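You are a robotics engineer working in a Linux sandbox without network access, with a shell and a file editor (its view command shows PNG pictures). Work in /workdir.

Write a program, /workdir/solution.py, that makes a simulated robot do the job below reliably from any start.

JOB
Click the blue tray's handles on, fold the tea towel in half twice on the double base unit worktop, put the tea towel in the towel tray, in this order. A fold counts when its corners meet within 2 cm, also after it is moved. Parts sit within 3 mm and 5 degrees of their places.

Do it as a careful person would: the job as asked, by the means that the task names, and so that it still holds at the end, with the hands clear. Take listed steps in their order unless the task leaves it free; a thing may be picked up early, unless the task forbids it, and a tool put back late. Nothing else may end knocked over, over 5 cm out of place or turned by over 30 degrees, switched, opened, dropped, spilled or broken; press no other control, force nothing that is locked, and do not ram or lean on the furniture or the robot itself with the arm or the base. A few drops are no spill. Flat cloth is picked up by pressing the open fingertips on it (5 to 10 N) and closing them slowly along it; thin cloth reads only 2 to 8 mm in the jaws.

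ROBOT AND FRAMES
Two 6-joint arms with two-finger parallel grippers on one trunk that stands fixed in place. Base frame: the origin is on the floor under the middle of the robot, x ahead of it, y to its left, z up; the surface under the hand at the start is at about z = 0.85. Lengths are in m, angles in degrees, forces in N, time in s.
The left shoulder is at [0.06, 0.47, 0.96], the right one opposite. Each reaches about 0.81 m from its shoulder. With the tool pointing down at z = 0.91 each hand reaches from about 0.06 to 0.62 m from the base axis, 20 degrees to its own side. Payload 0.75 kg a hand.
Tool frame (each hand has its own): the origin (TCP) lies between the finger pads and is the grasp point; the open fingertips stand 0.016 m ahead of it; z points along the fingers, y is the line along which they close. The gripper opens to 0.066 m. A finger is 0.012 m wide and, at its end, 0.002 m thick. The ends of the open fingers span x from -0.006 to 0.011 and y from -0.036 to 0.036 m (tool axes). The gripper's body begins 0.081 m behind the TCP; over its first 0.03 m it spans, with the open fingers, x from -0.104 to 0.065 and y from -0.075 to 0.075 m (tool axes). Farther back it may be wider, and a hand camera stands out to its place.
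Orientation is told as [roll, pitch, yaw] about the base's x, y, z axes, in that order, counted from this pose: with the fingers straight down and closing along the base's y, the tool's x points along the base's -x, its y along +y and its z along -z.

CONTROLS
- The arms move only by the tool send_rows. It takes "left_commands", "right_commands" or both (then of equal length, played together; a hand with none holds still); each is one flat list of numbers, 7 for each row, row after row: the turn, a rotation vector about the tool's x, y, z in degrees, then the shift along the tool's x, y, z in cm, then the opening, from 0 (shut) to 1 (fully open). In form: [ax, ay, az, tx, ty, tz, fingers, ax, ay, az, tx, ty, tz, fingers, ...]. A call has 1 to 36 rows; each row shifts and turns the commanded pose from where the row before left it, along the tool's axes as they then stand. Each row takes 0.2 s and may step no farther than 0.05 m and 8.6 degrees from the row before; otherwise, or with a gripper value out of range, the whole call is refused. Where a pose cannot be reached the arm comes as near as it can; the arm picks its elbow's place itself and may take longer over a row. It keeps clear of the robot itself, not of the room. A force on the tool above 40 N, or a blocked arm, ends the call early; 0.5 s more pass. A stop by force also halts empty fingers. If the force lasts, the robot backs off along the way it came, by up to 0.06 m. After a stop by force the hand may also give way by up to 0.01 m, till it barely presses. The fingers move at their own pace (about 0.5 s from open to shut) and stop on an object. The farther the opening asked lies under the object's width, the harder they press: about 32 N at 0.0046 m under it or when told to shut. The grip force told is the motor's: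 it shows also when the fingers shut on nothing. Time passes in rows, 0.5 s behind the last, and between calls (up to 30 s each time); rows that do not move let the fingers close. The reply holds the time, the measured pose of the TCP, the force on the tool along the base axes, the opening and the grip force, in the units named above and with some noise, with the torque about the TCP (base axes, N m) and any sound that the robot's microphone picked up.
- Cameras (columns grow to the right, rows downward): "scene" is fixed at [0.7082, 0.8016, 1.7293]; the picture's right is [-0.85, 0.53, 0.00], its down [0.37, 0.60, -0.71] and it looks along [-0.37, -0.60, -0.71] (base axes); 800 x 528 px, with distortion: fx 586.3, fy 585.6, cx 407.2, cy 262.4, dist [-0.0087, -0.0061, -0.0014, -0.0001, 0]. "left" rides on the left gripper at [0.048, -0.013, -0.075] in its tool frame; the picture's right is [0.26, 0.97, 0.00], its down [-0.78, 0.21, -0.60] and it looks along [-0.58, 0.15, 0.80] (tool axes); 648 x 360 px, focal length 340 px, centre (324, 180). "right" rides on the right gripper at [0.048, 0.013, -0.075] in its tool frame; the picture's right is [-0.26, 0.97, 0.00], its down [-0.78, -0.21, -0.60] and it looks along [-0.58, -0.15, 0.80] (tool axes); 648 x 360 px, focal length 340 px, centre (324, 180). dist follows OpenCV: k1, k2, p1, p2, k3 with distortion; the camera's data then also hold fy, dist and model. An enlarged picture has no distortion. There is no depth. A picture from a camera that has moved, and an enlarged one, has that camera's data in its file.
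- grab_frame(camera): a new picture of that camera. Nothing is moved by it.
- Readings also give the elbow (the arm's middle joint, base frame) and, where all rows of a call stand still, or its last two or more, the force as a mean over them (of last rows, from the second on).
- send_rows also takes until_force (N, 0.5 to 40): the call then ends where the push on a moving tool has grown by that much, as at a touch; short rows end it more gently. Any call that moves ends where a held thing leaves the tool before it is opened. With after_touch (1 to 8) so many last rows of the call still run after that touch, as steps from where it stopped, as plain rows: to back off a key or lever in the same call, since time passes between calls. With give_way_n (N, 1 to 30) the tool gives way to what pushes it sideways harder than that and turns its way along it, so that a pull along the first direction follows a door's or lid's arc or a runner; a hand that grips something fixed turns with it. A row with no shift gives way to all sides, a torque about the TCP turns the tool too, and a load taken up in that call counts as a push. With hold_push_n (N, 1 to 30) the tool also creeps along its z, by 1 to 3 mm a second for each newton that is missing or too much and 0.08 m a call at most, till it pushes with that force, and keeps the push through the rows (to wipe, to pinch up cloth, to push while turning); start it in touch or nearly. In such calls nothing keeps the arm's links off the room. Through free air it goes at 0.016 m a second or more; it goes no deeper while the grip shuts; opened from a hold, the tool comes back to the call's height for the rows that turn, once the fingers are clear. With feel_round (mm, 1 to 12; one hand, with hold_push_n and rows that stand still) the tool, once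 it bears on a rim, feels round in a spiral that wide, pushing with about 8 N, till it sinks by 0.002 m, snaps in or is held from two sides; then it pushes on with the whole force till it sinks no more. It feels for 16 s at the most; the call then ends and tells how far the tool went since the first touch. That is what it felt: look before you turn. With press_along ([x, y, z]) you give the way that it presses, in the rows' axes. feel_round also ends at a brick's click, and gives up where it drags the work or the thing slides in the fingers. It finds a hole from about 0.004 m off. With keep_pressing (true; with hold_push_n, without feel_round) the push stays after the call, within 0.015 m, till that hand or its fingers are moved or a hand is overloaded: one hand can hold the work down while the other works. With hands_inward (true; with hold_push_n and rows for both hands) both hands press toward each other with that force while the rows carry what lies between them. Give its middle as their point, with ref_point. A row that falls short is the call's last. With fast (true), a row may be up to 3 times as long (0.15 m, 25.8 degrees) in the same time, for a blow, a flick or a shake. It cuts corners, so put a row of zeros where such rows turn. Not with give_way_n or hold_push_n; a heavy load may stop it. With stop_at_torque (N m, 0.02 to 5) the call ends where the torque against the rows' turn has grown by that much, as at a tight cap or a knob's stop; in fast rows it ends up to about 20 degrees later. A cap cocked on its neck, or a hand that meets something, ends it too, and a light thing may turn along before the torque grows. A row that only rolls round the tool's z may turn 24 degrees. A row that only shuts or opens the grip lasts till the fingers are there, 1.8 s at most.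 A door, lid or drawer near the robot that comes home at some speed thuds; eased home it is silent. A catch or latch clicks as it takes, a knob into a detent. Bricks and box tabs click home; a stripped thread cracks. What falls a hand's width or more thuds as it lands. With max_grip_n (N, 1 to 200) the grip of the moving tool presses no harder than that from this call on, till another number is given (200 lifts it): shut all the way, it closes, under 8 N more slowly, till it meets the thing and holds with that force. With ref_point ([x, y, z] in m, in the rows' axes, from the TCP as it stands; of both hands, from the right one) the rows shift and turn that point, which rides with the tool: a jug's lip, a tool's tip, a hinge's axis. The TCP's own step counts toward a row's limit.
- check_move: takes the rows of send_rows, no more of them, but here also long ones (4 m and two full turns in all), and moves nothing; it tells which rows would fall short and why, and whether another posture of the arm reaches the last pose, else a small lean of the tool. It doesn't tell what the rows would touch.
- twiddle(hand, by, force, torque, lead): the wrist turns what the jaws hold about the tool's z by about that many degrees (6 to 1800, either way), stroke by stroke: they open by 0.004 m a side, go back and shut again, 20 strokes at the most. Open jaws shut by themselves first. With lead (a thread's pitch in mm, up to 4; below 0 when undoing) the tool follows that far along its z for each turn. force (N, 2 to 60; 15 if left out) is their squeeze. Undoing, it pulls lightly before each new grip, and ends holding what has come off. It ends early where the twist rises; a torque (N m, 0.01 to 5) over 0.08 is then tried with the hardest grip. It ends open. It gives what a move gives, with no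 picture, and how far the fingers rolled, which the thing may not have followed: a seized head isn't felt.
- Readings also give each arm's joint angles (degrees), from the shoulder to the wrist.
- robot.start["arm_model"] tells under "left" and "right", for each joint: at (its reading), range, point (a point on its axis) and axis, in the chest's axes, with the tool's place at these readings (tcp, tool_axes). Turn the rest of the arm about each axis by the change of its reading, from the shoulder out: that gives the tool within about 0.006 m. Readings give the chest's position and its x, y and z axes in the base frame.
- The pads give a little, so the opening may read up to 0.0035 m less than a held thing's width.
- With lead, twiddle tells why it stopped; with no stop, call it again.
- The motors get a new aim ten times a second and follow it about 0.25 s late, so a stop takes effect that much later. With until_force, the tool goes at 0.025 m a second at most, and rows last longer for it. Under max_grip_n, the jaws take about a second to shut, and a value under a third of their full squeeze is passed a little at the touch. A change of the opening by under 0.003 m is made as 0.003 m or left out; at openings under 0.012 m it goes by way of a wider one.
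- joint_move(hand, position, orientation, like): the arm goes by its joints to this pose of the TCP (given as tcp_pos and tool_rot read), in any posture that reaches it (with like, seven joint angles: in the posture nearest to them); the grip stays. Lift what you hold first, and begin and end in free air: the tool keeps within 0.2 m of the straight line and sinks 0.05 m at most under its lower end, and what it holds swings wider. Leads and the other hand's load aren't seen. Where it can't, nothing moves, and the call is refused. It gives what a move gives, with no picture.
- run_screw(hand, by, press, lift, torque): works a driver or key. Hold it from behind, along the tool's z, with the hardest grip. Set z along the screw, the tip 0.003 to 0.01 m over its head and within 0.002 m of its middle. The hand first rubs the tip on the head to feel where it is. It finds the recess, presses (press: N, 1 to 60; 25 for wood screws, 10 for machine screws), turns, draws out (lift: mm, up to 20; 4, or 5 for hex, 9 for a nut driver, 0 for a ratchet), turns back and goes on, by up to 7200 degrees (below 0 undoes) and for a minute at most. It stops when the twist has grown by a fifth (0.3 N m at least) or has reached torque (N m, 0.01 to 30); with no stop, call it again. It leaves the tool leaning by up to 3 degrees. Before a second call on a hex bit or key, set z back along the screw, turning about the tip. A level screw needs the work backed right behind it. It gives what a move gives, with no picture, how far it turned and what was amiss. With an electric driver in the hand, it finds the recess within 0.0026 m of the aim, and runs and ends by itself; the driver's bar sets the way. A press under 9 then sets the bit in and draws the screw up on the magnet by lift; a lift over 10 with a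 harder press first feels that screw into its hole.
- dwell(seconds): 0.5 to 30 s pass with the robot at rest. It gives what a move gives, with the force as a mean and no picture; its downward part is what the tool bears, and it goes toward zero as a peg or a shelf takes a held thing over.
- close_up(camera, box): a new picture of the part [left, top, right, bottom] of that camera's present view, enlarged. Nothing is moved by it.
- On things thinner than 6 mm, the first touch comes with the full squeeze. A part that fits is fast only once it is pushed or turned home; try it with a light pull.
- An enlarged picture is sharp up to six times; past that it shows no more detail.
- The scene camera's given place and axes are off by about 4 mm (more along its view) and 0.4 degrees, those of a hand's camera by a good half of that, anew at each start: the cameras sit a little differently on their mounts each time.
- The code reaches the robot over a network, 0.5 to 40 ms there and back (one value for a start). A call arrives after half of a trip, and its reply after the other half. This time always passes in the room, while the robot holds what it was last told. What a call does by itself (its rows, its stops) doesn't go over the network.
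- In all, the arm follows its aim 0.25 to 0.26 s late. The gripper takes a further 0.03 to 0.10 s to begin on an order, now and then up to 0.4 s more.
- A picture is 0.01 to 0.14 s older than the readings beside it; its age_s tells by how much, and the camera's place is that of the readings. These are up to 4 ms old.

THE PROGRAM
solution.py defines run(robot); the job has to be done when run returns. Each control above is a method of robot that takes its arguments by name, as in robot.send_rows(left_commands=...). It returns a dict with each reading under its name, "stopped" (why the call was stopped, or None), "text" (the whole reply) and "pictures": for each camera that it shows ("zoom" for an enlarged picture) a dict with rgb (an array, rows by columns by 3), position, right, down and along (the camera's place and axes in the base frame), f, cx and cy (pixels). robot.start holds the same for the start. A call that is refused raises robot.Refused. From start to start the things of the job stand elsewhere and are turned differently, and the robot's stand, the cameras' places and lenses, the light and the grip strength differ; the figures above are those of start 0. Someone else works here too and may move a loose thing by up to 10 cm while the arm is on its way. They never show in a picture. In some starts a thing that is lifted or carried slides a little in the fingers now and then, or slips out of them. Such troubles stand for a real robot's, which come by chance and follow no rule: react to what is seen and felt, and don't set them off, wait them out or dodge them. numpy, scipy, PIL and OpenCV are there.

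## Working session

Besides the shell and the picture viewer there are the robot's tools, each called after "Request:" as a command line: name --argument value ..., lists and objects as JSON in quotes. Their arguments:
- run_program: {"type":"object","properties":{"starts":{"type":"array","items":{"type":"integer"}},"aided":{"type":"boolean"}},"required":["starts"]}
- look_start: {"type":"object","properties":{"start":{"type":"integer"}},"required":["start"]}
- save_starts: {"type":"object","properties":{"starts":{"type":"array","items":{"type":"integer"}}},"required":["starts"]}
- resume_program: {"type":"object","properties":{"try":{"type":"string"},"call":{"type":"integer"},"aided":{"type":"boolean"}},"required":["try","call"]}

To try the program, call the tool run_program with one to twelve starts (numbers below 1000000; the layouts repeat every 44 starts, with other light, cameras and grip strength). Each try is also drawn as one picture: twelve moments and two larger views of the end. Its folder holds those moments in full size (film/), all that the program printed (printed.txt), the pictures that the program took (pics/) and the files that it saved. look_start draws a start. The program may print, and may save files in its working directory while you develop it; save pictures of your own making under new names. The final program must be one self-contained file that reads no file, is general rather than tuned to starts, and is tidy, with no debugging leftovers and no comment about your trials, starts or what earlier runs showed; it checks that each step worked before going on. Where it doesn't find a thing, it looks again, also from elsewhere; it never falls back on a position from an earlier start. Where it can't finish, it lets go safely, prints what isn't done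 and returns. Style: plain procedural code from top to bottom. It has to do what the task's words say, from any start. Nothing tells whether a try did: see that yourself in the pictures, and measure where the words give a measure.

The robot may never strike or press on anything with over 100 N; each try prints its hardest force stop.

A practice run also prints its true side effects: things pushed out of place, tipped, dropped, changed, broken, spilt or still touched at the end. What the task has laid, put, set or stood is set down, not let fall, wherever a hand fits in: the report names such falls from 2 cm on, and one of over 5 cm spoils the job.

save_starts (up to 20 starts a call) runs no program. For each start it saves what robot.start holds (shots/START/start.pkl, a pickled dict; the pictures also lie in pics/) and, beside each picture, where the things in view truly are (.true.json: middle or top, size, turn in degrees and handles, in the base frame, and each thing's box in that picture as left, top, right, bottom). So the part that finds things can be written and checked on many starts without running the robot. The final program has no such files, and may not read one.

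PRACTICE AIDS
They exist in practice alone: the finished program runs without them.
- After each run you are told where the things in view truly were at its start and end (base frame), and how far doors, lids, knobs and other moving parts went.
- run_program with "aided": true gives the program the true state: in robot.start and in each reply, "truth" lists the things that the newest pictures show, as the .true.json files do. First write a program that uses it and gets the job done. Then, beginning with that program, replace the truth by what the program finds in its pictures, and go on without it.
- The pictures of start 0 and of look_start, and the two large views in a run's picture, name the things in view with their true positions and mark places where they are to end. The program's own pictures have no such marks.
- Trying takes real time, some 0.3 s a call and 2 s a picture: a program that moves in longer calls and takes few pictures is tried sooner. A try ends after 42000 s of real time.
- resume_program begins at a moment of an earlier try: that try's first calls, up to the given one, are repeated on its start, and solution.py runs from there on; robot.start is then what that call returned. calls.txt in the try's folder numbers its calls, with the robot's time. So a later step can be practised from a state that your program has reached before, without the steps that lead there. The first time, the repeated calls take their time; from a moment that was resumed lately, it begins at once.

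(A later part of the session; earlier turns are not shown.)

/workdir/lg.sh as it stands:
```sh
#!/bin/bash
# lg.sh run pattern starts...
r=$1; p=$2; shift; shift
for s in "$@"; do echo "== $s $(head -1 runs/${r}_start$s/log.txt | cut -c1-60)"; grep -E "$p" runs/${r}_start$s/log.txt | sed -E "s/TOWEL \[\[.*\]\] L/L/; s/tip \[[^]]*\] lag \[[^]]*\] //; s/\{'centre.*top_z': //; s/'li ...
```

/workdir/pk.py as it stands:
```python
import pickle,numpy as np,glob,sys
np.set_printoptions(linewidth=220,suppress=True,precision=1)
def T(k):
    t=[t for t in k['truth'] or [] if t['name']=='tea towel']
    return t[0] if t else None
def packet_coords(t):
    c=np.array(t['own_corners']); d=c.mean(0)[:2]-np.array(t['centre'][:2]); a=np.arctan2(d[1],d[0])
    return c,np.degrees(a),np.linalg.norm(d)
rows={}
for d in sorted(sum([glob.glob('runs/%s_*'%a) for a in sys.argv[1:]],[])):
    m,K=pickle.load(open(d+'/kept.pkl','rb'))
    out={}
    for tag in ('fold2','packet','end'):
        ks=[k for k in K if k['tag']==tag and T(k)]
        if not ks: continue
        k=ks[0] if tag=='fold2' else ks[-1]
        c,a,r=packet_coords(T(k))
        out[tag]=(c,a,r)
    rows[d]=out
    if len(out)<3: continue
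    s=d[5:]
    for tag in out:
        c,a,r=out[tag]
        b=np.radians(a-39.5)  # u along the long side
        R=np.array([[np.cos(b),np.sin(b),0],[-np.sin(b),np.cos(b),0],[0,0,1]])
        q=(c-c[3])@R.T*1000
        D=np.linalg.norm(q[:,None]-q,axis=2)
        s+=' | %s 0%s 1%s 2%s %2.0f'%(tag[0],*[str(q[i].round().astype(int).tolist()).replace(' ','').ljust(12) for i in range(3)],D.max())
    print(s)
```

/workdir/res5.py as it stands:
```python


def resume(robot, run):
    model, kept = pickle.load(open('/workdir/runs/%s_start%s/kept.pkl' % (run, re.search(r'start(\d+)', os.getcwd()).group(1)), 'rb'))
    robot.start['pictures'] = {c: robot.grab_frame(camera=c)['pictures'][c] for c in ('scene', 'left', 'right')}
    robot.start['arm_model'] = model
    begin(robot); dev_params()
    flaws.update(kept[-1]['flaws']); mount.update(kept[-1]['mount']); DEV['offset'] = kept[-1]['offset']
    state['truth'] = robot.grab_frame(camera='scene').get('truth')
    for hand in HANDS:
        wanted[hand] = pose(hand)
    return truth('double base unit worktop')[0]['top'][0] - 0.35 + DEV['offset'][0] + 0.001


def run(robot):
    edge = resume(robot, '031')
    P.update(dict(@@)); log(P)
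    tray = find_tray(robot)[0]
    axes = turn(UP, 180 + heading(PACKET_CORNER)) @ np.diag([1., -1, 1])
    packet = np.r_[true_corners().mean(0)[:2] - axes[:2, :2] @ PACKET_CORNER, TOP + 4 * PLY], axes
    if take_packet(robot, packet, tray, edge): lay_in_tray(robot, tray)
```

Request:
run_program --starts '[1000,1009,727,808,803,797,762,755,780,789,771,750]' --aided true

```text
start 1000: the program ran to its end; ended at 301 s after 194 calls; force stops 0; side effects: none; picture: runs/038_start1000/film.png
truly, at the start (base frame, m): towel tray middle [0.471, -0.364, 0.876], turned -89.0 degrees; tray handle middle [0.46, -0.309, 0.877], turned -93.0 degrees; tray handle middle [0.462, -0.399, 0.877], turned -85.0 degrees; tea towel middle [0.52, -0.016, 0.851], its own corners [[0.352, 0.172, 0.855], [0.369, -0.191, 0.854], [0.67, -0.193, 0.852], [0.653, 0.17, 0.851]], 100% lying open; double base unit worktop top [0.648, 0.135, 0.85], turned -90.0 degrees; cloth tray top [0.471, -0.364, 0.854], turned -89.0 degrees; steel mixing bowl middle [0.48, 0.34, 0.912], turned -90.0 degrees; kettle switch middle [0.65, -0.419, 0.888], turned to 0.0 degrees (shut 0.0, open 14.0); kettle lid middle [0.759, -0.404, 1.065], turned to -0.0 degrees (shut 0.0, open 82.0); food waste caddy lid middle [0.779, 0.33, 1.045], turned to -0.0 degrees (shut 0.0, open 108.0); mug middle [0.64, -0.59, 0.897], turned -120.0 degrees; electric kettle middle [0.749, -0.43, 0.964], turned -110.0 degrees; food waste caddy middle [0.78, 0.33, 0.944], turned -90.0 degrees
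truly, at the end (base frame, m): towel tray middle [0.473, -0.365, 0.876], turned -89.0 degrees; tray handle middle [0.471, -0.237, 0.913], turned -89.0 degrees; tray handle middle [0.476, -0.493, 0.913], turned -89.0 degrees; tea towel middle [0.482, -0.353, 0.86], its own corners [[0.572, -0.273, 0.856], [0.558, -0.272, 0.859], [0.565, -0.27, 0.862], [0.55, -0.284, 0.855]], 28% lying open; double base unit worktop top [0.648, 0.135, 0.85], turned -90.0 degrees; cloth tray top [0.473, -0.365, 0.854], turned -89.0 degrees; steel mixing bowl middle [0.48, 0.34, 0.912], turned -90.0 degrees
truly, parts that move: kettle switch turns from 0 (shut) to 14 (open) degrees: 0 at the start, 0 to 0 on the way, 0 at the end; kettle lid turns from 0 (shut) to 82 (open) degrees: -0 at the start, -0 to -0 on the way, -0 at the end; food waste caddy lid turns from 0 (shut) to 108 (open) degrees: -0 at the start, -0 to -0 on the way, -0 at the end; right double base unit door turns from 0 (shut) to 108 (open) degrees: 0 at the start, 0 to 0 on the way, 0 at the end; food waste caddy handle turns from -94 (shut) to 94 (open) degrees: -94 at the start, -94 to -94 on the way, -94 at the end; left double base unit door turns from 0 (shut) to 108 (open) degrees: 0 at the start, 0 to 0 on the way, 0 at the end; top drawer slides from 0 (shut) to 565 (open) mm: 0 at the start, 0 to 0 on the way, 0 at the end; second drawer slides from 0 (shut) to 565 (open) mm: 0 at the start, 0 to 0 on the way, 0 at the end

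start 1009: the program ran to its end; ended at 306 s after 195 calls; force stops 0; side effects: none; picture: runs/038_start1009/film.png
truly, at the start (base frame, m): towel tray middle [0.429, -0.327, 0.876], turned 82.0 degrees; tray handle middle [0.431, -0.383, 0.877], turned 78.0 degrees; tray handle middle [0.444, -0.294, 0.877], turned 86.0 degrees; tea towel middle [0.522, 0.085, 0.851], its own corners [[0.355, 0.275, 0.855], [0.37, -0.088, 0.854], [0.67, -0.093, 0.852], [0.656, 0.27, 0.851]], 100% lying open; double base unit worktop top [0.648, 0.235, 0.85], turned -90.0 degrees; cloth tray top [0.429, -0.327, 0.854], turned 82.0 degrees; steel mixing bowl middle [0.48, 0.44, 0.912], turned -90.0 degrees; food waste caddy lid middle [0.779, 0.43, 1.045], turned to -0.0 degrees (shut 0.0, open 108.0); food waste caddy middle [0.78, 0.43, 0.944], turned -90.0 degrees; kettle switch middle [0.65, -0.319, 0.888], turned to 0.0 degrees (shut 0.0, open 14.0)
truly, at the end (base frame, m): towel tray middle [0.429, -0.327, 0.876], turned 82.0 degrees; tray handle middle [0.41, -0.454, 0.913], turned 82.0 degrees; tray handle middle [0.447, -0.201, 0.913], turned 81.0 degrees; tea towel middle [0.431, -0.322, 0.86], its own corners [[0.52, -0.241, 0.855], [0.509, -0.247, 0.859], [0.524, -0.246, 0.861], [0.509, -0.251, 0.855]], 28% lying open; double base unit worktop top [0.648, 0.235, 0.85], turned -90.0 degrees; cloth tray top [0.429, -0.327, 0.854], turned 82.0 degrees; steel mixing bowl middle [0.48, 0.44, 0.912], turned -90.0 degrees
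truly, parts that move: food waste caddy lid turns from 0 (shut) to 108 (open) degrees: -0 at the start, -0 to -0 on the way, -0 at the end; kettle switch turns from 0 (shut) to 14 (open) degrees: 0 at the start, 0 to 0 on the way, 0 at the end; right double base unit door turns from 0 (shut) to 108 (open) degrees: 0 at the start, 0 to 0 on the way, 0 at the end; kettle lid turns from 0 (shut) to 82 (open) degrees: -0 at the start, -0 to -0 on the way, -0 at the end; food waste caddy handle turns from -94 (shut) to 94 (open) degrees: -94 at the start, -94 to -94 on the way, -94 at the end; top drawer slides from 0 (shut) to 565 (open) mm: 0 at the start, 0 to 0 on the way, 0 at the end; left double base unit door turns from 0 (shut) to 108 (open) degrees: 0 at the start, 0 to 0 on the way, 0 at the end; second drawer slides from 0 (shut) to 565 (open) mm: 0 at the start, 0 to 0 on the way, 0 at the end

start 727: the program ran to its end; ended at 294 s after 186 calls; force stops 0; side effects: none; picture: runs/038_start727/film.png
truly, at the start (base frame, m): towel tray middle [0.369, -0.27, 0.876], turned 172.0 degrees; tray handle middle [0.425, -0.267, 0.877], turned 168.0 degrees; tray handle middle [0.335, -0.255, 0.877], turned 176.0 degrees; tea towel middle [0.457, 0.105, 0.851], its own corners [[0.281, 0.285, 0.855], [0.315, -0.076, 0.854], [0.615, -0.065, 0.852], [0.581, 0.297, 0.851]], 100% lying open; double base unit worktop top [0.598, 0.235, 0.85], turned -90.0 degrees; cloth tray top [0.369, -0.27, 0.854], turned 172.0 degrees; kettle switch middle [0.6, -0.319, 0.888], turned to 0.0 degrees (shut 0.0, open 14.0); kettle lid middle [0.709, -0.304, 1.065], turned to -0.0 degrees (shut 0.0, open 82.0); mug middle [0.59, -0.49, 0.897], turned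 -120.0 degrees; electric kettle middle [0.699, -0.33, 0.964], turned -110.0 degrees; kettle base middle [0.71, -0.3, 0.861], turned -110.0 degrees
truly, at the end (base frame, m): towel tray middle [0.368, -0.272, 0.876], turned 172.0 degrees; tray handle middle [0.494, -0.29, 0.913], turned 173.0 degrees; tray handle middle [0.241, -0.255, 0.913], turned 171.0 degrees; tea towel middle [0.359, -0.271, 0.861], its own corners [[0.279, -0.176, 0.855], [0.287, -0.19, 0.86], [0.286, -0.179, 0.862], [0.291, -0.194, 0.855]], 27% lying open; double base unit worktop top [0.598, 0.235, 0.85], turned -90.0 degrees; cloth tray top [0.368, -0.272, 0.854], turned 172.0 degrees; steel mixing bowl middle [0.43, 0.44, 0.912], turned -90.0 degrees
truly, parts that move: kettle switch turns from 0 (shut) to 14 (open) degrees: 0 at the start, 0 to 0 on the way, 0 at the end; kettle lid turns from 0 (shut) to 82 (open) degrees: -0 at the start, -0 to -0 on the way, -0 at the end; food waste caddy lid turns from 0 (shut) to 108 (open) degrees: -0 at the start, -0 to -0 on the way, -0 at the end; right double base unit door turns from 0 (shut) to 108 (open) degrees: 0 at the start, 0 to 0 on the way, 0 at the end; food waste caddy handle turns from -94 (shut) to 94 (open) degrees: -94 at the start, -94 to -94 on the way, -94 at the end; left double base unit door turns from 0 (shut) to 108 (open) degrees: 0 at the start, 0 to 0 on the way, 0 at the end; top drawer slides from 0 (shut) to 565 (open) mm: 0 at the start, 0 to 0 on the way, 0 at the end; second drawer slides from 0 (shut) to 565 (open) mm: 0 at the start, 0 to 0 on the way, 0 at the end

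start 808: the program ran to its end; ended at 290 s after 182 calls; force stops 0; side effects: none; picture: runs/038_start808/film.png
truly, at the start (base frame, m): towel tray middle [0.389, -0.317, 0.876], turned 98.0 degrees; tray handle middle [0.407, -0.37, 0.877], turned 94.0 degrees; tray handle middle [0.394, -0.28, 0.877], turned 102.0 degrees; tea towel middle [0.431, 0.144, 0.851], its own corners [[0.268, 0.337, 0.855], [0.275, -0.026, 0.854], [0.576, -0.037, 0.852], [0.569, 0.327, 0.851]], 100% lying open; double base unit worktop top [0.598, 0.285, 0.85], turned -90.0 degrees; cloth tray top [0.389, -0.317, 0.854], turned 98.0 degrees; steel mixing bowl middle [0.43, 0.49, 0.912], turned -90.0 degrees; food waste caddy lid middle [0.729, 0.48, 1.045], turned to -0.0 degrees (shut 0.0, open 108.0); kettle switch middle [0.6, -0.269, 0.888], turned to 0.0 degrees (shut 0.0, open 14.0); food waste caddy middle [0.73, 0.48, 0.944], turned -90.0 degrees; kettle lid middle [0.709, -0.254, 1.065], turned to -0.0 degrees (shut 0.0, open 82.0); mug middle [0.59, -0.44, 0.897], turned -120.0 degrees; electric kettle middle [0.699, -0.28, 0.964], turned -110.0 degrees; food waste caddy handle middle [0.824, 0.48, 1.003], turned to -94.0 degrees (shut -94.0, open 94.0)
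truly, at the end (base frame, m): towel tray middle [0.387, -0.316, 0.876], turned 98.0 degrees; tray handle middle [0.404, -0.443, 0.913], turned 97.0 degrees; tray handle middle [0.369, -0.189, 0.913], turned 98.0 degrees; tea towel middle [0.392, -0.303, 0.86], its own corners [[0.465, -0.209, 0.855], [0.449, -0.212, 0.86], [0.464, -0.209, 0.863], [0.455, -0.219, 0.855]], 27% lying open; double base unit worktop top [0.598, 0.285, 0.85], turned -90.0 degrees; cloth tray top [0.387, -0.316, 0.854], turned 98.0 degrees; steel mixing bowl middle [0.43, 0.49, 0.912], turned -90.0 degrees
truly, parts that move: food waste caddy lid turns from 0 (shut) to 108 (open) degrees: -0 at the start, -0 to -0 on the way, -0 at the end; kettle switch turns from 0 (shut) to 14 (open) degrees: 0 at the start, 0 to 0 on the way, 0 at the end; kettle lid turns from 0 (shut) to 82 (open) degrees: -0 at the start, -0 to -0 on the way, -0 at the end; food waste caddy handle turns from -94 (shut) to 94 (open) degrees: -94 at the start, -94 to -94 on the way, -94 at the end; right double base unit door turns from 0 (shut) to 108 (open) degrees: 0 at the start, 0 to 0 on the way, 0 at the end; left double base unit door turns from 0 (shut) to 108 (open) degrees: 0 at the start, 0 to 0 on the way, 0 at the end; top drawer slides from 0 (shut) to 565 (open) mm: 0 at the start, 0 to 0 on the way, 0 at the end; second drawer slides from 0 (shut) to 565 (open) mm: 0 at the start, 0 to 0 on the way, 0 at the end

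start 803: the program ran to its end; ended at 295 s after 189 calls; force stops 0; side effects: none; picture: runs/038_start803/film.png
truly, at the start (base frame, m): towel tray middle [0.437, -0.336, 0.876], turned -83.0 degrees; tray handle middle [0.42, -0.283, 0.877], turned -87.0 degrees; tray handle middle [0.432, -0.372, 0.877], turned -79.0 degrees; tea towel middle [0.556, 0.041, 0.851], its own corners [[0.379, 0.221, 0.855], [0.414, -0.141, 0.854], [0.715, -0.128, 0.852], [0.678, 0.233, 0.851]], 100% lying open; double base unit worktop top [0.648, 0.185, 0.85], turned -90.0 degrees; cloth tray top [0.437, -0.336, 0.854], turned -83.0 degrees; kettle switch middle [0.65, -0.369, 0.888], turned to 0.0 degrees (shut 0.0, open 14.0); kettle lid middle [0.759, -0.354, 1.065], turned to -0.0 degrees (shut 0.0, open 82.0); mug middle [0.64, -0.54, 0.897], turned -120.0 degrees; electric kettle middle [0.749, -0.38, 0.964], turned -110.0 degrees; steel mixing bowl middle [0.48, 0.39, 0.912], turned -90.0 degrees
truly, at the end (base frame, m): towel tray middle [0.436, -0.334, 0.876], turned -83.0 degrees; tray handle middle [0.42, -0.207, 0.913], turned -83.0 degrees; tray handle middle [0.452, -0.461, 0.913], turned -83.0 degrees; tea towel middle [0.444, -0.326, 0.861], its own corners [[0.516, -0.234, 0.855], [0.501, -0.236, 0.859], [0.515, -0.232, 0.862], [0.504, -0.248, 0.855]], 28% lying open; double base unit worktop top [0.648, 0.185, 0.85], turned -90.0 degrees; cloth tray top [0.436, -0.334, 0.854], turned -83.0 degrees; steel mixing bowl middle [0.48, 0.39, 0.912], turned -90.0 degrees
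truly, parts that move: kettle switch turns from 0 (shut) to 14 (open) degrees: 0 at the start, 0 to 0 on the way, 0 at the end; kettle lid turns from 0 (shut) to 82 (open) degrees: -0 at the start, -0 to -0 on the way, -0 at the end; food waste caddy lid turns from 0 (shut) to 108 (open) degrees: -0 at the start, -0 to -0 on the way, -0 at the end; food waste caddy handle turns from -94 (shut) to 94 (open) degrees: -94 at the start, -94 to -94 on the way, -94 at the end; left double base unit door turns from 0 (shut) to 108 (open) degrees: 0 at the start, 0 to 0 on the way, 0 at the end; right double base unit door turns from 0 (shut) to 108 (open) degrees: 0 at the start, 0 to 0 on the way, 0 at the end; top drawer slides from 0 (shut) to 565 (open) mm: 0 at the start, 0 to 0 on the way, 0 at the end; second drawer slides from 0 (shut) to 565 (open) mm: 0 at the start, 0 to 0 on the way, 0 at the end

start 797: the program ran to its end; ended at 278 s after 175 calls; force stops 0; side effects: none; picture: runs/038_start797/film.png
truly, at the start (base frame, m): towel tray middle [0.381, -0.292, 0.876], turned -91.0 degrees; tray handle middle [0.372, -0.237, 0.877], turned -95.0 degrees; tray handle middle [0.371, -0.327, 0.877], turned -87.0 degrees; tea towel middle [0.475, 0.094, 0.851], its own corners [[0.287, 0.262, 0.855], [0.345, -0.097, 0.854], [0.644, -0.064, 0.852], [0.586, 0.294, 0.851]], 100% lying open; double base unit worktop top [0.598, 0.235, 0.85], turned -90.0 degrees; cloth tray top [0.381, -0.292, 0.854], turned -91.0 degrees; kettle switch middle [0.6, -0.319, 0.888], turned to 0.0 degrees (shut 0.0, open 14.0)
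truly, at the end (base frame, m): towel tray middle [0.382, -0.292, 0.876], turned -91.0 degrees; tray handle middle [0.385, -0.164, 0.913], turned -91.0 degrees; tray handle middle [0.379, -0.42, 0.913], turned -92.0 degrees; tea towel middle [0.385, -0.284, 0.861], its own corners [[0.469, -0.205, 0.855], [0.456, -0.201, 0.86], [0.471, -0.2, 0.862], [0.452, -0.213, 0.855]], 27% lying open; double base unit worktop top [0.598, 0.235, 0.85], turned -90.0 degrees; cloth tray top [0.382, -0.292, 0.854], turned -91.0 degrees; steel mixing bowl middle [0.43, 0.44, 0.912], turned -90.0 degrees
truly, parts that move: kettle switch turns from 0 (shut) to 14 (open) degrees: 0 at the start, 0 to 0 on the way, 0 at the end; food waste caddy lid turns from 0 (shut) to 108 (open) degrees: -0 at the start, -0 to -0 on the way, -0 at the end; right double base unit door turns from 0 (shut) to 108 (open) degrees: 0 at the start, 0 to 0 on the way, 0 at the end; kettle lid turns from 0 (shut) to 82 (open) degrees: -0 at the start, -0 to -0 on the way, -0 at the end; food waste caddy handle turns from -94 (shut) to 94 (open) degrees: -94 at the start, -94 to -94 on the way, -94 at the end; left double base unit door turns from 0 (shut) to 108 (open) degrees: 0 at the start, 0 to 0 on the way, 0 at the end; top drawer slides from 0 (shut) to 565 (open) mm: 0 at the start, 0 to 0 on the way, 0 at the end; second drawer slides from 0 (shut) to 565 (open) mm: 0 at the start, 0 to 0 on the way, 0 at the end

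start 762: the program ran to its end; ended at 298 s after 187 calls; force stops 0; side effects: none; picture: runs/038_start762/film.png
truly, at the start (base frame, m): towel tray middle [0.42, -0.204, 0.876], turned 93.0 degrees; tray handle middle [0.432, -0.259, 0.877], turned 89.0 degrees; tray handle middle [0.428, -0.169, 0.877], turned 97.0 degrees; tea towel middle [0.45, 0.138, 0.851], its own corners [[0.278, 0.323, 0.855], [0.303, -0.04, 0.854], [0.603, -0.036, 0.852], [0.579, 0.327, 0.851]], 100% lying open; double base unit worktop top [0.598, 0.285, 0.85], turned -90.0 degrees; tumbler middle [0.62, -0.6, 0.896], turned -90.0 degrees
truly, at the end (base frame, m): towel tray middle [0.42, -0.202, 0.876], turned 93.0 degrees; tray handle middle [0.426, -0.33, 0.913], turned 93.0 degrees; tray handle middle [0.414, -0.074, 0.913], turned 93.0 degrees; tea towel middle [0.426, -0.194, 0.859], its own corners [[0.509, -0.103, 0.855], [0.492, -0.109, 0.862], [0.503, -0.107, 0.866], [0.495, -0.11, 0.855]], 28% lying open; double base unit worktop top [0.598, 0.285, 0.85], turned -90.0 degrees; cloth tray top [0.42, -0.202, 0.854], turned 93.0 degrees; steel mixing bowl middle [0.43, 0.49, 0.912], turned -90.0 degrees
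truly, parts that move: kettle switch turns from 0 (shut) to 14 (open) degrees: 0 at the start, 0 to 0 on the way, 0 at the end; right double base unit door turns from 0 (shut) to 108 (open) degrees: 0 at the start, 0 to 0 on the way, 0 at the end; food waste caddy lid turns from 0 (shut) to 108 (open) degrees: -0 at the start, -0 to -0 on the way, -0 at the end; kettle lid turns from 0 (shut) to 82 (open) degrees: -0 at the start, -0 to -0 on the way, -0 at the end; food waste caddy handle turns from -94 (shut) to 94 (open) degrees: -94 at the start, -94 to -94 on the way, -94 at the end; left double base unit door turns from 0 (shut) to 108 (open) degrees: 0 at the start, 0 to 0 on the way, 0 at the end; top drawer slides from 0 (shut) to 565 (open) mm: 0 at the start, 0 to 0 on the way, 0 at the end; second drawer slides from 0 (shut) to 565 (open) mm: 0 at the start, 0 to 0 on the way, 0 at the end

start 755: the program ran to its end; ended at 290 s after 191 calls; force stops 0; side effects: none; picture: runs/038_start755/film.png
truly, at the start (base frame, m): towel tray middle [0.45, -0.37, 0.876], turned -90.0 degrees; tray handle middle [0.44, -0.315, 0.877], turned -94.0 degrees; tray handle middle [0.44, -0.405, 0.877], turned -86.0 degrees; tea towel middle [0.487, 0.007, 0.851], its own corners [[0.314, 0.191, 0.855], [0.341, -0.171, 0.854], [0.641, -0.166, 0.852], [0.615, 0.197, 0.851]], 100% lying open; double base unit worktop top [0.648, 0.135, 0.85], turned -90.0 degrees; cloth tray top [0.45, -0.37, 0.854], turned -90.0 degrees; steel mixing bowl middle [0.48, 0.34, 0.912], turned -90.0 degrees; food waste caddy lid middle [0.779, 0.33, 1.045], turned to -0.0 degrees (shut 0.0, open 108.0); food waste caddy middle [0.78, 0.33, 0.944], turned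 -90.0 degrees
truly, at the end (base frame, m): towel tray middle [0.449, -0.372, 0.876], turned -90.0 degrees; tray handle middle [0.449, -0.244, 0.913], turned -90.0 degrees; tray handle middle [0.45, -0.5, 0.913], turned -90.0 degrees; tea towel middle [0.451, -0.364, 0.86], its own corners [[0.541, -0.284, 0.855], [0.527, -0.288, 0.861], [0.538, -0.285, 0.863], [0.527, -0.291, 0.855]], 28% lying open; double base unit worktop top [0.648, 0.135, 0.85], turned -90.0 degrees; cloth tray top [0.449, -0.372, 0.854], turned -90.0 degrees; steel mixing bowl middle [0.48, 0.34, 0.912], turned -90.0 degrees
truly, parts that move: food waste caddy lid turns from 0 (shut) to 108 (open) degrees: -0 at the start, -0 to -0 on the way, -0 at the end; kettle switch turns from 0 (shut) to 14 (open) degrees: 0 at the start, 0 to 0 on the way, 0 at the end; kettle lid turns from 0 (shut) to 82 (open) degrees: -0 at the start, -0 to -0 on the way, -0 at the end; food waste caddy handle turns from -94 (shut) to 94 (open) degrees: -94 at the start, -94 to -94 on the way, -94 at the end; right double base unit door turns from 0 (shut) to 108 (open) degrees: 0 at the start, 0 to 0 on the way, 0 at the end; top drawer slides from 0 (shut) to 565 (open) mm: 0 at the start, 0 to 0 on the way, 0 at the end; left double base unit door turns from 0 (shut) to 108 (open) degrees: 0 at the start, 0 to 0 on the way, 0 at the end; second drawer slides from 0 (shut) to 565 (open) mm: 0 at the start, 0 to 0 on the way, 0 at the end

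start 780: the program ran to its end; ended at 306 s after 197 calls; force stops 0; side effects: none; picture: runs/038_start780/film.png
truly, at the start (base frame, m): towel tray middle [0.471, -0.364, 0.876], turned -89.0 degrees; tray handle middle [0.46, -0.309, 0.877], turned -93.0 degrees; tray handle middle [0.462, -0.399, 0.877], turned -85.0 degrees; tea towel middle [0.52, -0.016, 0.851], its own corners [[0.352, 0.172, 0.855], [0.369, -0.191, 0.854], [0.67, -0.193, 0.852], [0.653, 0.17, 0.851]], 100% lying open; double base unit worktop top [0.648, 0.135, 0.85], turned -90.0 degrees; cloth tray top [0.471, -0.364, 0.854], turned -89.0 degrees; steel mixing bowl middle [0.48, 0.34, 0.912], turned -90.0 degrees
truly, at the end (base frame, m): towel tray middle [0.472, -0.366, 0.876], turned -89.0 degrees; tray handle middle [0.469, -0.238, 0.913], turned -89.0 degrees; tray handle middle [0.474, -0.494, 0.913], turned -89.0 degrees; tea towel middle [0.482, -0.368, 0.862], its own corners [[0.56, -0.276, 0.855], [0.544, -0.278, 0.859], [0.557, -0.276, 0.861], [0.542, -0.289, 0.855]], 26% lying open; double base unit worktop top [0.648, 0.135, 0.85], turned -90.0 degrees; cloth tray top [0.472, -0.366, 0.854], turned -89.0 degrees; steel mixing bowl middle [0.48, 0.34, 0.912], turned -90.0 degrees
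truly, parts that move: kettle switch turns from 0 (shut) to 14 (open) degrees: 0 at the start, 0 to 0 on the way, 0 at the end; food waste caddy lid turns from 0 (shut) to 108 (open) degrees: -0 at the start, -0 to -0 on the way, -0 at the end; kettle lid turns from 0 (shut) to 82 (open) degrees: -0 at the start, -0 to -0 on the way, -0 at the end; food waste caddy handle turns from -94 (shut) to 94 (open) degrees: -94 at the start, -94 to -94 on the way, -94 at the end; right double base unit door turns from 0 (shut) to 108 (open) degrees: 0 at the start, 0 to 0 on the way, 0 at the end; top drawer slides from 0 (shut) to 565 (open) mm: 0 at the start, 0 to 0 on the way, 0 at the end; second drawer slides from 0 (shut) to 565 (open) mm: 0 at the start, 0 to 0 on the way, 0 at the end; third drawer slides from 0 (shut) to 565 (open) mm: 0 at the start, 0 to 0 on the way, 0 at the end

start 789: the program ran to its end; ended at 302 s after 189 calls; force stops 0; side effects: none; picture: runs/038_start789/film.png
truly, at the start (base frame, m): towel tray middle [0.429, -0.327, 0.876], turned 82.0 degrees; tray handle middle [0.431, -0.383, 0.877], turned 78.0 degrees; tray handle middle [0.444, -0.294, 0.877], turned 86.0 degrees; tea towel middle [0.522, 0.085, 0.851], its own corners [[0.355, 0.275, 0.855], [0.37, -0.088, 0.854], [0.67, -0.093, 0.852], [0.656, 0.27, 0.851]], 100% lying open; double base unit worktop top [0.648, 0.235, 0.85], turned -90.0 degrees; cloth tray top [0.429, -0.327, 0.854], turned 82.0 degrees
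truly, at the end (base frame, m): towel tray middle [0.429, -0.327, 0.876], turned 82.0 degrees; tray handle middle [0.411, -0.454, 0.913], turned 82.0 degrees; tray handle middle [0.447, -0.201, 0.913], turned 82.0 degrees; tea towel middle [0.424, -0.331, 0.859], its own corners [[0.522, -0.261, 0.855], [0.509, -0.263, 0.861], [0.524, -0.265, 0.863], [0.512, -0.269, 0.855]], 29% lying open; double base unit worktop top [0.648, 0.235, 0.85], turned -90.0 degrees; cloth tray top [0.429, -0.327, 0.854], turned 82.0 degrees; steel mixing bowl middle [0.48, 0.44, 0.912], turned -90.0 degrees
truly, parts that move: kettle switch turns from 0 (shut) to 14 (open) degrees: 0 at the start, 0 to 0 on the way, 0 at the end; food waste caddy lid turns from 0 (shut) to 108 (open) degrees: -0 at the start, -0 to -0 on the way, -0 at the end; kettle lid turns from 0 (shut) to 82 (open) degrees: -0 at the start, -0 to -0 on the way, -0 at the end; food waste caddy handle turns from -94 (shut) to 94 (open) degrees: -94 at the start, -94 to -94 on the way, -94 at the end; left double base unit door turns from 0 (shut) to 108 (open) degrees: 0 at the start, 0 to 0 on the way, 0 at the end; right double base unit door turns from 0 (shut) to 108 (open) degrees: 0 at the start, 0 to 0 on the way, 0 at the end; top drawer slides from 0 (shut) to 565 (open) mm: 0 at the start, 0 to 0 on the way, 0 at the end; second drawer slides from 0 (shut) to 565 (open) mm: 0 at the start, 0 to 0 on the way, 0 at the end

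start 771: the program ran to its end; ended at 319 s after 193 calls; force stops 0; side effects: none; picture: runs/038_start771/film.png
truly, at the start (base frame, m): towel tray middle [0.369, -0.27, 0.876], turned 172.0 degrees; tray handle middle [0.425, -0.267, 0.877], turned 168.0 degrees; tray handle middle [0.335, -0.255, 0.877], turned 176.0 degrees; tea towel middle [0.457, 0.105, 0.851], its own corners [[0.281, 0.285, 0.855], [0.315, -0.076, 0.854], [0.615, -0.065, 0.852], [0.581, 0.297, 0.851]], 100% lying open; double base unit worktop top [0.598, 0.235, 0.85], turned -90.0 degrees; cloth tray top [0.369, -0.27, 0.854], turned 172.0 degrees; kettle switch middle [0.6, -0.319, 0.888], turned to 0.0 degrees (shut 0.0, open 14.0); kettle lid middle [0.709, -0.304, 1.065], turned to -0.0 degrees (shut 0.0, open 82.0); mug middle [0.59, -0.49, 0.897], turned -120.0 degrees
truly, at the end (base frame, m): towel tray middle [0.371, -0.27, 0.876], turned 173.0 degrees; tray handle middle [0.497, -0.286, 0.913], turned 173.0 degrees; tray handle middle [0.244, -0.254, 0.913], turned 172.0 degrees; tea towel middle [0.365, -0.265, 0.859], its own corners [[0.285, -0.174, 0.856], [0.292, -0.184, 0.86], [0.293, -0.172, 0.861], [0.293, -0.191, 0.855]], 28% lying open; double base unit worktop top [0.598, 0.235, 0.85], turned -90.0 degrees; cloth tray top [0.371, -0.27, 0.854], turned 173.0 degrees; steel mixing bowl middle [0.43, 0.44, 0.912], turned -90.0 degrees
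truly, parts that move: kettle switch turns from 0 (shut) to 14 (open) degrees: 0 at the start, 0 to 0 on the way, 0 at the end; kettle lid turns from 0 (shut) to 82 (open) degrees: -0 at the start, -0 to -0 on the way, -0 at the end; food waste caddy lid turns from 0 (shut) to 108 (open) degrees: -0 at the start, -0 to -0 on the way, -0 at the end; right double base unit door turns from 0 (shut) to 108 (open) degrees: 0 at the start, 0 to 0 on the way, 0 at the end; food waste caddy handle turns from -94 (shut) to 94 (open) degrees: -94 at the start, -94 to -94 on the way, -94 at the end; left double base unit door turns from 0 (shut) to 108 (open) degrees: 0 at the start, 0 to 0 on the way, 0 at the end; top drawer slides from 0 (shut) to 565 (open) mm: 0 at the start, 0 to 0 on the way, 0 at the end; second drawer slides from 0 (shut) to 565 (open) mm: 0 at the start, 0 to 0 on the way, 0 at the end

start 750: the program ran to its end; ended at 293 s after 186 calls; force stops 0; side effects: none; picture: runs/038_start750/film.png
truly, at the start (base frame, m): towel tray middle [0.377, -0.305, 0.876], turned -99.0 degrees; tray handle middle [0.376, -0.249, 0.877], turned -103.0 degrees; tray handle middle [0.362, -0.338, 0.877], turned -95.0 degrees; tea towel middle [0.479, 0.1, 0.851], its own corners [[0.317, 0.294, 0.855], [0.322, -0.07, 0.854], [0.623, -0.081, 0.852], [0.618, 0.282, 0.851]], 100% lying open; double base unit worktop top [0.598, 0.235, 0.85], turned -90.0 degrees; cloth tray top [0.377, -0.305, 0.854], turned -99.0 degrees; kettle switch middle [0.6, -0.319, 0.888], turned to 0.0 degrees (shut 0.0, open 14.0); kettle lid middle [0.709, -0.304, 1.065], turned to -0.0 degrees (shut 0.0, open 82.0); mug middle [0.59, -0.49, 0.897], turned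 -120.0 degrees; electric kettle middle [0.699, -0.33, 0.964], turned -110.0 degrees
truly, at the end (base frame, m): towel tray middle [0.377, -0.305, 0.876], turned -99.0 degrees; tray handle middle [0.396, -0.178, 0.913], turned -98.0 degrees; tray handle middle [0.358, -0.431, 0.913], turned -99.0 degrees; tea towel middle [0.383, -0.311, 0.861], its own corners [[0.469, -0.226, 0.855], [0.46, -0.233, 0.86], [0.473, -0.233, 0.86], [0.451, -0.236, 0.855]], 28% lying open; double base unit worktop top [0.598, 0.235, 0.85], turned -90.0 degrees; cloth tray top [0.377, -0.305, 0.854], turned -99.0 degrees; steel mixing bowl middle [0.43, 0.44, 0.912], turned -90.0 degrees
truly, parts that move: kettle switch turns from 0 (shut) to 14 (open) degrees: 0 at the start, 0 to 0 on the way, 0 at the end; kettle lid turns from 0 (shut) to 82 (open) degrees: -0 at the start, -0 to -0 on the way, -0 at the end; food waste caddy lid turns from 0 (shut) to 108 (open) degrees: -0 at the start, -0 to -0 on the way, -0 at the end; food waste caddy handle turns from -94 (shut) to 94 (open) degrees: -94 at the start, -94 to -94 on the way, -94 at the end; left double base unit door turns from 0 (shut) to 108 (open) degrees: 0 at the start, 0 to 0 on the way, 0 at the end; right double base unit door turns from 0 (shut) to 108 (open) degrees: 0 at the start, 0 to 0 on the way, 0 at the end; top drawer slides from 0 (shut) to 565 (open) mm: 0 at the start, 0 to 0 on the way, 0 at the end; second drawer slides from 0 (shut) to 565 (open) mm: 0 at the start, 0 to 0 on the way, 0 at the end
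```

```bash
cd /workdir; python pk.py 038; python dec.py 038; W=200 ./lg.sh 038 'STOP|borne|lifted|shut|RES2|HELD3|END|SNAPS|UNDONE|RES1' 1000 727 797 750
```

```text
038_start1000 | f 0[20,3,0]     1[4,6,5]      2[12,9,8]     20 | p 0[20,3,-3]    1[6,8,7]      2[15,11,8]    20 | e 0[23,9,1]     1[9,11,4]     2[16,13,7]    25
038_start1009 | f 0[12,5,1]     1[-1,-1,8]    2[14,-1,12]   18 | p 0[12,5,-1]    1[1,1,12]     2[16,0,13]    21 | e 0[11,10,0]    1[0,4,4]      2[15,4,6]     17
038_start727 | f 0[15,4,0]     1[0,-2,10]    2[11,-2,13]   19 | p 0[16,4,-3]    1[2,-1,14]    2[13,0,17]    22 | e 0[18,12,0]    1[4,4,5]      2[15,5,7]     22
038_start750 | f 0[13,6,0]     1[3,-1,6]     2[15,-1,7]    17 | p 0[12,6,-3]    1[4,-1,9]     2[17,0,8]     19 | e 0[19,8,0]     1[9,2,5]      2[22,1,5]     23
038_start755 | f 0[13,4,2]     1[2,2,8]      2[13,1,11]    17 | p 0[14,5,-1]    1[4,4,11]     2[16,3,11]    20 | e 0[14,6,0]     1[0,3,6]      2[11,5,8]     16
038_start762 | f 0[16,4,0]     1[0,-1,11]    2[10,-2,16]   20 | p 0[16,4,-5]    1[5,2,17]     2[14,1,19]    25 | e 0[15,4,0]     1[-3,2,7]     2[8,2,11]     19
038_start771 | f 0[16,4,1]     1[3,2,7]      2[15,1,10]    18 | p 0[16,3,-4]    1[6,3,9]      2[19,2,9]     21 | e 0[17,7,1]     1[7,1,5]      2[19,-1,6]    20
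038_start780 | f 0[13,7,1]     1[-1,7,7]     2[10,8,10]    16 | p 0[13,6,-2]    1[0,8,8]      2[11,8,7]     16 | e 0[20,9,0]     1[4,10,4]     2[17,9,6]     22
038_start789 | f 0[9,7,1]      1[-4,5,9]     2[12,3,13]    18 | p 0[10,6,-2]    1[-3,5,11]    2[13,4,11]    18 | e 0[9,9,0]      1[-3,6,6]     2[12,5,8]     15
038_start797 | f 0[17,2,0]     1[5,4,7]      2[20,1,11]    23 | p 0[16,1,-3]    1[5,5,7]      2[21,2,8]     22 | e 0[18,6,0]     1[5,11,5]     2[20,11,7]    24
038_start803 | f 0[13,7,0]     1[-2,5,6]     2[11,7,9]     16 | p 0[10,6,-3]    1[0,7,10]     2[13,8,8]     17 | e 0[15,11,0]    1[0,12,4]     2[15,13,7]    21
038_start808 | f 0[12,5,1]     1[-7,5,7]     2[9,4,10]     20 | p 0[12,5,0]     1[-3,8,13]    2[11,6,12]    20 | e 0[12,7,0]     1[-4,8,5]     2[11,7,8]     17
                  mx    my    ex    ey   m1x   m1y   m2x   m2y    hx    hy   tex   tey   dnx   dny fallx fally   plx   ply   trx   trz  lagx  lagy   yaw  free
038_start1000    6.0   3.0   1.0  -3.5   3.0   2.0   4.0  -1.0   0.0   2.0  11.5  -3.3  -1.5  -9.5  25.5  -7.5 -23.0 -12.0   3.0 -17.0   6.0   5.0  -7.3 352.0
038_start1009   -4.0  -1.0  -0.5  -3.0   5.0   4.0   4.0   0.0   0.0   1.0   3.9   4.0  -1.5 -10.5  15.5  -5.5 -21.0 -18.0   2.5 -15.0   3.0  -2.0  -9.9 355.0
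038_start727    -4.0   2.0   0.5  -3.5   6.0   4.0   7.0  -4.0   1.0   3.0   6.3  -4.3  -3.5 -14.5  18.5  -6.5 -16.0 -15.0   3.5 -11.5   4.0  -2.0  -9.5 357.0
038_start750    -4.0  -3.0  -1.5  -4.5   8.0   5.0   2.0  -3.0   0.0   1.0   6.0  -1.5  -2.0 -13.0  18.0  -8.0 -22.0 -17.0   2.5 -16.5   3.0   1.0 -11.9 354.0
038_start755     0.0  -1.0   0.5  -2.5   5.0   4.0  -1.0  -4.0   0.0   0.0   5.1  -0.6  -2.0 -12.5  18.0  -6.5 -23.0 -16.0   3.0 -15.5   7.0   2.0 -10.8 354.0
038_start762    -4.0   2.0   1.0  -2.5   6.0   3.0   4.0  -3.0   0.0   0.0   6.1   4.8  -2.5  -7.5  18.5  -5.5 -19.0 -16.0   0.0 -11.0   6.0   0.0  -9.0 355.0
038_start771    -1.0  -2.0   1.0  -2.0   5.0   3.0   3.0  -2.0   3.0   2.0   3.2  -2.9  -2.5 -11.5  16.5  -9.5 -22.0 -16.0   2.5 -16.0   2.0  -3.0  -9.9 353.0
038_start780     4.0   3.0   0.0  -3.5   4.0   2.0   1.0  -2.0  -1.0   2.0   8.4   1.1  -1.0 -10.0  19.0  -6.0 -19.0 -15.0   3.0 -15.0   4.0  -5.0 -10.6 354.0
038_start789     0.0   1.0  -0.5  -3.5   3.0   3.0   2.0  -1.0  -2.0   2.0   6.7   3.5  -2.5 -14.0  19.5  -4.0 -20.0 -20.0   5.0 -17.0  10.0  13.0  -7.3 357.0
038_start797     3.0  -4.0  -1.5  -5.5   2.0   2.0   5.0   0.0  -3.0   1.0  13.0  -0.1   1.5 -15.0  22.5  -5.0 -19.0 -19.0   9.0 -16.0   4.0   4.0  -4.6 356.0
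038_start803     2.0   3.0   0.0  -3.5   3.0   3.0   3.0  -4.0  -1.0   2.0   8.6  -1.9  -1.0 -16.0  19.0  -6.0 -20.0 -18.0   6.5 -18.0   1.0   0.0 -10.8 354.0
038_start808     1.0   6.0   0.5  -0.5   3.0   2.0   2.0  -2.0   0.0   0.0   5.7   2.3  -1.0 -12.0  20.0  -4.0 -25.0 -17.0   3.5 -17.0   9.0  14.0  -5.4 353.0
mean            -0.1   0.8   0.0  -3.2   4.4   3.1   3.0  -2.2  -0.2   1.3   7.0   0.1  -1.6 -12.2  19.2  -6.2 -20.8 -16.6   3.7 -15.5   4.9   2.2  -8.9 354.5
sd               3.3   2.8   0.9   1.2   1.7   1.0   2.0   1.4   1.4   0.9   2.8   2.9   1.2   2.4   2.5   1.5   2.3   2.0   2.2   2.1   2.6   5.7   2.2   1.5
corr along      0.34 -0.80 -0.51 -0.65 -0.20 -0.05 -0.11  0.42 -0.29  0.04  0.43 -0.26  0.55 -0.25  0.23 -0.32 -0.04 -0.17  0.51 -0.37 -0.29 -0.16  0.09 -0.03
along -0.7000000000000001 2.533640332275545
== 1000 0.0 start [0.002, 0.013, 12]
69.5    borne 0.1
96.6    borne 1.1
107.5 SNAPS 2 [(26, 0), (63, 0), (63, 0)]
138.7    lifted l err [-1, 0, -4] F [1, 0, -4] w 0.0659 r err [-2, 0, -1] F [-1, 0, -4] w 0.0655 
142.9    shut l err [1, 2, 0] F [-1, 2, 2] w 0.0018 r err [3, -3, 1] F [1, 1, 2] w 0.0018 
160.7 RES1 left miss [19, 5, 1] aimed [12, 6] tip-low [-9, -9, 12] tab [0, 16, 13] hand [0, -2] low moved [-4, -1] [1, 1] [2, 0]
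160.7 RES1 right miss [-7, 8, 1] aimed [-12, 7] tip-low [-33, 18, 8] tab [0, -6, 19] hand [0, 1] low moved [4, 0] [1, 1] [-1, -1]
210.1    lifted l err [-3, -1, -2] F [-1, -1, -2] w 0.0660 r err [-2, 1, -5] F [-1, 1, -3] w 0.0660 
214.4    shut l err [1, 2, 1] F [0, 0, 1] w 0.0023 r err [5, -3, 3] F [1, 1, 1] w 0.0023 
234.4 RES2 max 20 [[0,-11,-3],[1,5,2],[5,-2,5],[-6,8,-3]] miss [6, 3, 6] tip-low [-17, 19, 13] tab [[0, -6, 12], [-3, -13, 17]] hand [0, 2] low moved [3, 2] [3, 0] [1, -1] yaw -7.3
266.8    lifted r err [-1, 0, 1] F [-5, -8, -1] w 0.0660 
275.2    shut r err [1, -2, -6] F [1, 4, -1] w 0.0036 
275.2 HELD3 max 32 [[-3,8,6],[1,-5,2],[0,-3,12],[3,-1,-20]] [[-12, 3, -40], [2, 0, -36], [-1, -1, -46], [0, 2, -14]]
300.8 END max 25 [[11,2,-2],[-3,3,1],[4,5,4],[-11,-9,-3]] [89, -92, 8] pale -0.91
300.8 UNDONE []
== 727 0.0 start [0.002, 0.013, 12]
69.0    borne 2.6
99.0    borne 1.9
110.1 SNAPS 2 [(26, 0), (63, 0), (63, 0)]
140.9    lifted l err [-1, 0, 1] F [1, 0, -4] w 0.0659 r err [-1, -1, -3] F [0, 0, -4] w 0.0655 
145.1    shut l err [1, 0, 0] F [0, -1, 2] w 0.0019 r err [2, -1, 3] F [1, 0, 2] w 0.0019 
162.7 RES1 left miss [14, 6, 1] aimed [12, 6] tip-low [-14, -8, 10] tab [4, 13, 16] hand [0, -1] low moved [-1, 0] [0, 0] [-1, -1]
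162.7 RES1 right miss [-10, 8, 1] aimed [-12, 7] tip-low [-25, 22, 8] tab [-2, -11, 13] hand [0, 0] low moved [2, 0] [2, -1] [0, 0]
210.3    lifted l err [-1, 1, -2] F [-1, 0, -3] w 0.0655 r err [-2, 0, -4] F [-1, 1, -4] w 0.0659 
214.7    shut l err [2, 0, 3] F [1, 0, 3] w 0.0022 r err [3, -2, 4] F [0, 0, 0] w 0.0022 
234.5 RES2 max 19 [[5,-8,-6],[-3,6,4],[-2,-5,7],[-1,6,-6]] miss [-4, 2, 12] tip-low [-19, 21, 14] tab [[-3, -9, 5], [-4, -20, 10]] hand [1, 3] low moved [6, 4] [7, -2] [0, -2] yaw -9.5
265.4    lifted r err [-1, -1, 1] F [-3, -10, 0] w 0.0659 
269.2    shut r err [2, -1, -7] F [4, 9, 1] w 0.0033 
269.2 HELD3 max 25 [[-4,2,7],[2,-3,-1],[0,2,10],[2,-1,-15]] [[-1, 5, -39], [5, 1, -31], [-1, 0, -41], [5, 4, -17]]
294.0 END max 22 [[-7,9,-3],[1,-5,2],[0,6,4],[5,-9,-3]] [93, -87, 8] pale -0.88
294.0 UNDONE []
== 797 0.0 start [0.002, 0.013, 12]
68.4    borne 1.8
95.7    borne 1.6
103.2 SNAPS 2 [(26, 0), (63, 0), (63, 0)]
133.0    STOP None | left hand out of reach, approached as far as the arm can: row 1 (row 1: the arm would meet the robot's body; short by 0.005 m and 0.0 degrees)
135.6    lifted l err [2, 0, 0] F [0, 0, -4] w 0.0659 r err [0, 1, -5] F [0, 0, -3] w 0.0659 
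140.1    shut l err [-1, 2, -2] F [0, 0, 1] w 0.0016 r err [1, 0, 4] F [1, 0, 2] w 0.0019 
158.1 RES1 left miss [16, 4, 1] aimed [12, 6] tip-low [-8, -9, 10] tab [1, 12, 15] hand [0, -1] low moved [-5, 0] [1, -1] [0, 0]
158.1 RES1 right miss [-14, 6, 1] aimed [-12, 7] tip-low [-32, 19, 9] tab [2, -9, 15] hand [1, 2] low moved [5, 0] [0, 0] [0, -1]
188.0    lifted l err [-1, -1, 0] F [-1, 0, -4] w 0.0659 r err [-1, 0, -4] F [-1, 0, -2] w 0.0659 
192.5    shut l err [3, 1, 0] F [1, 0, 0] w 0.0022 r err [3, 1, 4] F [1, 2, 2] w 0.0022 
216.9 RES2 max 23 [[1,-6,-5],[1,6,2],[1,-9,6],[-4,10,-5]] miss [3, -4, 9] tip-low [-18, 15, 12] tab [[1, -8, 7], [2, -22, 11]] hand [-3, 1] low moved [2, 2] [2, 1] [3, -1] yaw -4.6
248.3    lifted r err [-1, 0, -1] F [-4, -9, 1] w 0.0659 
252.6    shut r err [-1, 1, -3] F [2, 4, 0] w 0.0032 
252.6 HELD3 max 30 [[-2,4,4],[1,-6,0],[-1,4,13],[2,-2,-16]] [[0, 1, -29], [10, -1, -25], [-1, -1, -37], [8, 2, -9]]
278.3 END max 24 [[7,0,-3],[-6,4,2],[9,5,4],[-10,-8,-3]] [92, -79, 8] pale -0.80
278.3 UNDONE []
== 750 0.0 start [0.001, 0.014, 22]
67.6    borne 1.2
92.7    borne 1.7
103.0 SNAPS 2 [(26, 0), (63, 0), (63, 0)]
132.2    STOP None | left hand out of reach, approached as far as the arm can: row 1 (row 1: the arm would meet the robot's body; short by 0.009 m and 0.0 degrees)
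134.7    lifted l err [0, 0, 0] F [-1, 1, -3] w 0.0661 r err [-1, 0, -3] F [-1, 0, -3] w 0.0661 
139.4    shut l err [1, 0, -1] F [1, 1, 0] w 0.0017 r err [3, -1, 4] F [0, 0, 1] w 0.0017 
157.7 RES1 left miss [12, 7, 2] aimed [12, 6] tip-low [-7, -7, 9] tab [2, 13, 13] hand [0, 0] low moved [-4, 0] [1, 0] [-1, 0]
157.7 RES1 right miss [-12, 8, 4] aimed [-12, 7] tip-low [-30, 21, 8] tab [-1, -7, 15] hand [-1, 0] low moved [4, 1] [0, -1] [-1, 0]
204.9    lifted l err [0, -1, 0] F [-1, -2, -2] w 0.0661 r err [-2, 1, -4] F [0, 0, -3] w 0.0661 
209.2    shut l err [1, 2, 0] F [-1, 0, 1] w 0.0023 r err [4, -1, 4] F [0, 0, 3] w 0.0023 
233.1 RES2 max 17 [[5,-4,-3],[-2,5,3],[-1,-7,4],[-1,8,-3]] miss [-4, -3, 6] tip-low [-20, 18, 12] tab [[-1, -7, 9], [-3, -19, 16]] hand [0, 1] low moved [8, 5] [2, -3] [0, 0] yaw -11.9
263.8    lifted r err [-1, -1, -1] F [-2, -10, -1] w 0.0661 
267.9    shut r err [1, 0, -5] F [2, 10, 0] w 0.0032 
267.9 HELD3 max 28 [[-5,-2,5],[2,-1,-1],[-3,5,11],[5,-1,-15]] [[6, 4, -38], [6, 0, -30], [-3, 0, -42], [7, 2, -16]]
293.0 END max 23 [[6,6,-2],[-3,-1,3],[10,-1,3],[-12,-4,-2]] [96, -75, 7] pale -0.87
293.0 UNDONE []
```

```bash
cd /workdir; python pk.py 031; cat ex.sh mkres.sh; for f in res2.py res3.py res4.py res5.py res6.py exp.py exp2.py exp016.py; do echo "=== $f $(wc -l < $f)"; done; grep -il shear *.py src*/*.py; ls runs | sed 's/_.*//' | uniq -c | tr '\n' ' '
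```

```text
031_start1000 | f 0[10,7,0]     1[-4,8,6]     2[10,10,9]    16 | p 0[10,7,-2]    1[-3,9,10]    2[11,10,9]    18 | e 0[7,4,13]     1[-10,2,7]    2[2,3,13]     18
031_start1003 | f 0[13,6,1]     1[-4,6,7]     2[7,8,11]     18 | p 0[12,6,-1]    1[-3,7,12]    2[9,9,14]     19 | e 0[10,7,3]     1[-10,3,6]    2[2,6,10]     20
031_start1009 | f 0[14,4,0]     1[-4,2,8]     2[10,0,13]    19 | p 0[13,4,-3]    1[-1,3,14]    2[14,2,15]    22 | e 0[11,4,0]     1[-13,3,8]    2[5,-1,11]    25
031_start1011 | f 0[15,6,0]     1[-1,-1,7]    2[8,0,10]     19 | p 0[14,5,-5]    1[2,1,13]     2[12,2,13]    22 | e 0[11,6,0]     1[-7,-1,5]    2[2,1,9]      20
031_start706 | f 0[11,6,0]     1[-4,5,6]     2[9,6,9]      17 | p 0[11,6,-3]    1[-1,7,11]    2[11,6,9]     19 | e 0[13,9,2]     1[-6,6,5]     2[8,6,7]      19
031_start711 | f 0[14,2,1]     1[3,7,6]      2[21,4,8]     23 | p 0[14,3,-2]    1[4,8,7]      2[21,4,5]     22 | e 0[15,0,1]     1[-2,6,5]     2[16,2,7]     19
031_start718 | f 0[15,3,0]     1[4,0,11]     2[17,-3,15]   23 | p 0[14,2,-6]    1[7,0,12]     2[20,-2,13]   24 | e 0[14,2,1]     1[-1,-6,9]    2[11,-7,12]   19
031_start720 | f 0[11,5,1]     1[0,3,8]      2[15,1,10]    18 | p 0[11,6,-2]    1[1,5,12]     2[18,3,12]    22 | e 0[9,6,2]      1[-5,0,7]     2[9,-2,11]    16
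031_start727 | f 0[11,6,0]     1[2,3,6]      2[14,4,7]     16 | p 0[12,6,-4]    1[4,4,8]      2[16,4,7]     18 | e 0[9,8,0]      1[-5,4,6]     2[6,5,9]      15
031_start733 | f 0[13,6,0]     1[4,3,7]      2[16,4,8]     18 | p 0[12,6,-4]    1[5,5,7]      2[17,5,7]     19 | e 0[10,6,0]     1[-5,3,6]     2[8,3,7]      16
031_start739 | f 0[12,6,0]     1[2,2,6]      2[16,2,8]     18 | p 0[12,6,-4]    1[4,3,8]      2[19,2,8]     21 | e 0[9,6,1]      1[-6,-2,6]    2[9,-4,9]     18
031_start745 | f 0[17,5,0]     1[2,4,6]      2[12,2,12]    17 | p 0[17,4,-4]    1[4,4,10]     2[16,4,12]    20 | e 0[14,5,0]     1[-5,1,6]     2[6,0,10]     20
#!/bin/bash
cd /workdir; sed "s/@@/$2/" $1 > /tmp/resrun.py; ./mk.sh /tmp/resrun.py
#!/bin/bash
cd /workdir; (cat ${1:-res3.py}; sed -n '/^def finish/,$p' src/y_run.py) > /tmp/resrun.py; ./mk.sh /tmp/resrun.py
=== res2.py 47
=== res3.py 23
=== res4.py 49
=== res5.py 21
=== res6.py 57
=== exp.py 35
=== exp2.py 11
=== exp016.py 122
      1 004       1 005       1 006       1 007       2 008       3 009       6 010       1 011       8 012       8 013      12 014       8 015      12 016       6 017       6 018       8 019       8 020       8 021      12 022       1 023      12 024      12 025       1 026       1 027      12 028      12 029       5 030      12 031       1 032       1 033       1 034       1 035       1 036       1 037      12 038 
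```

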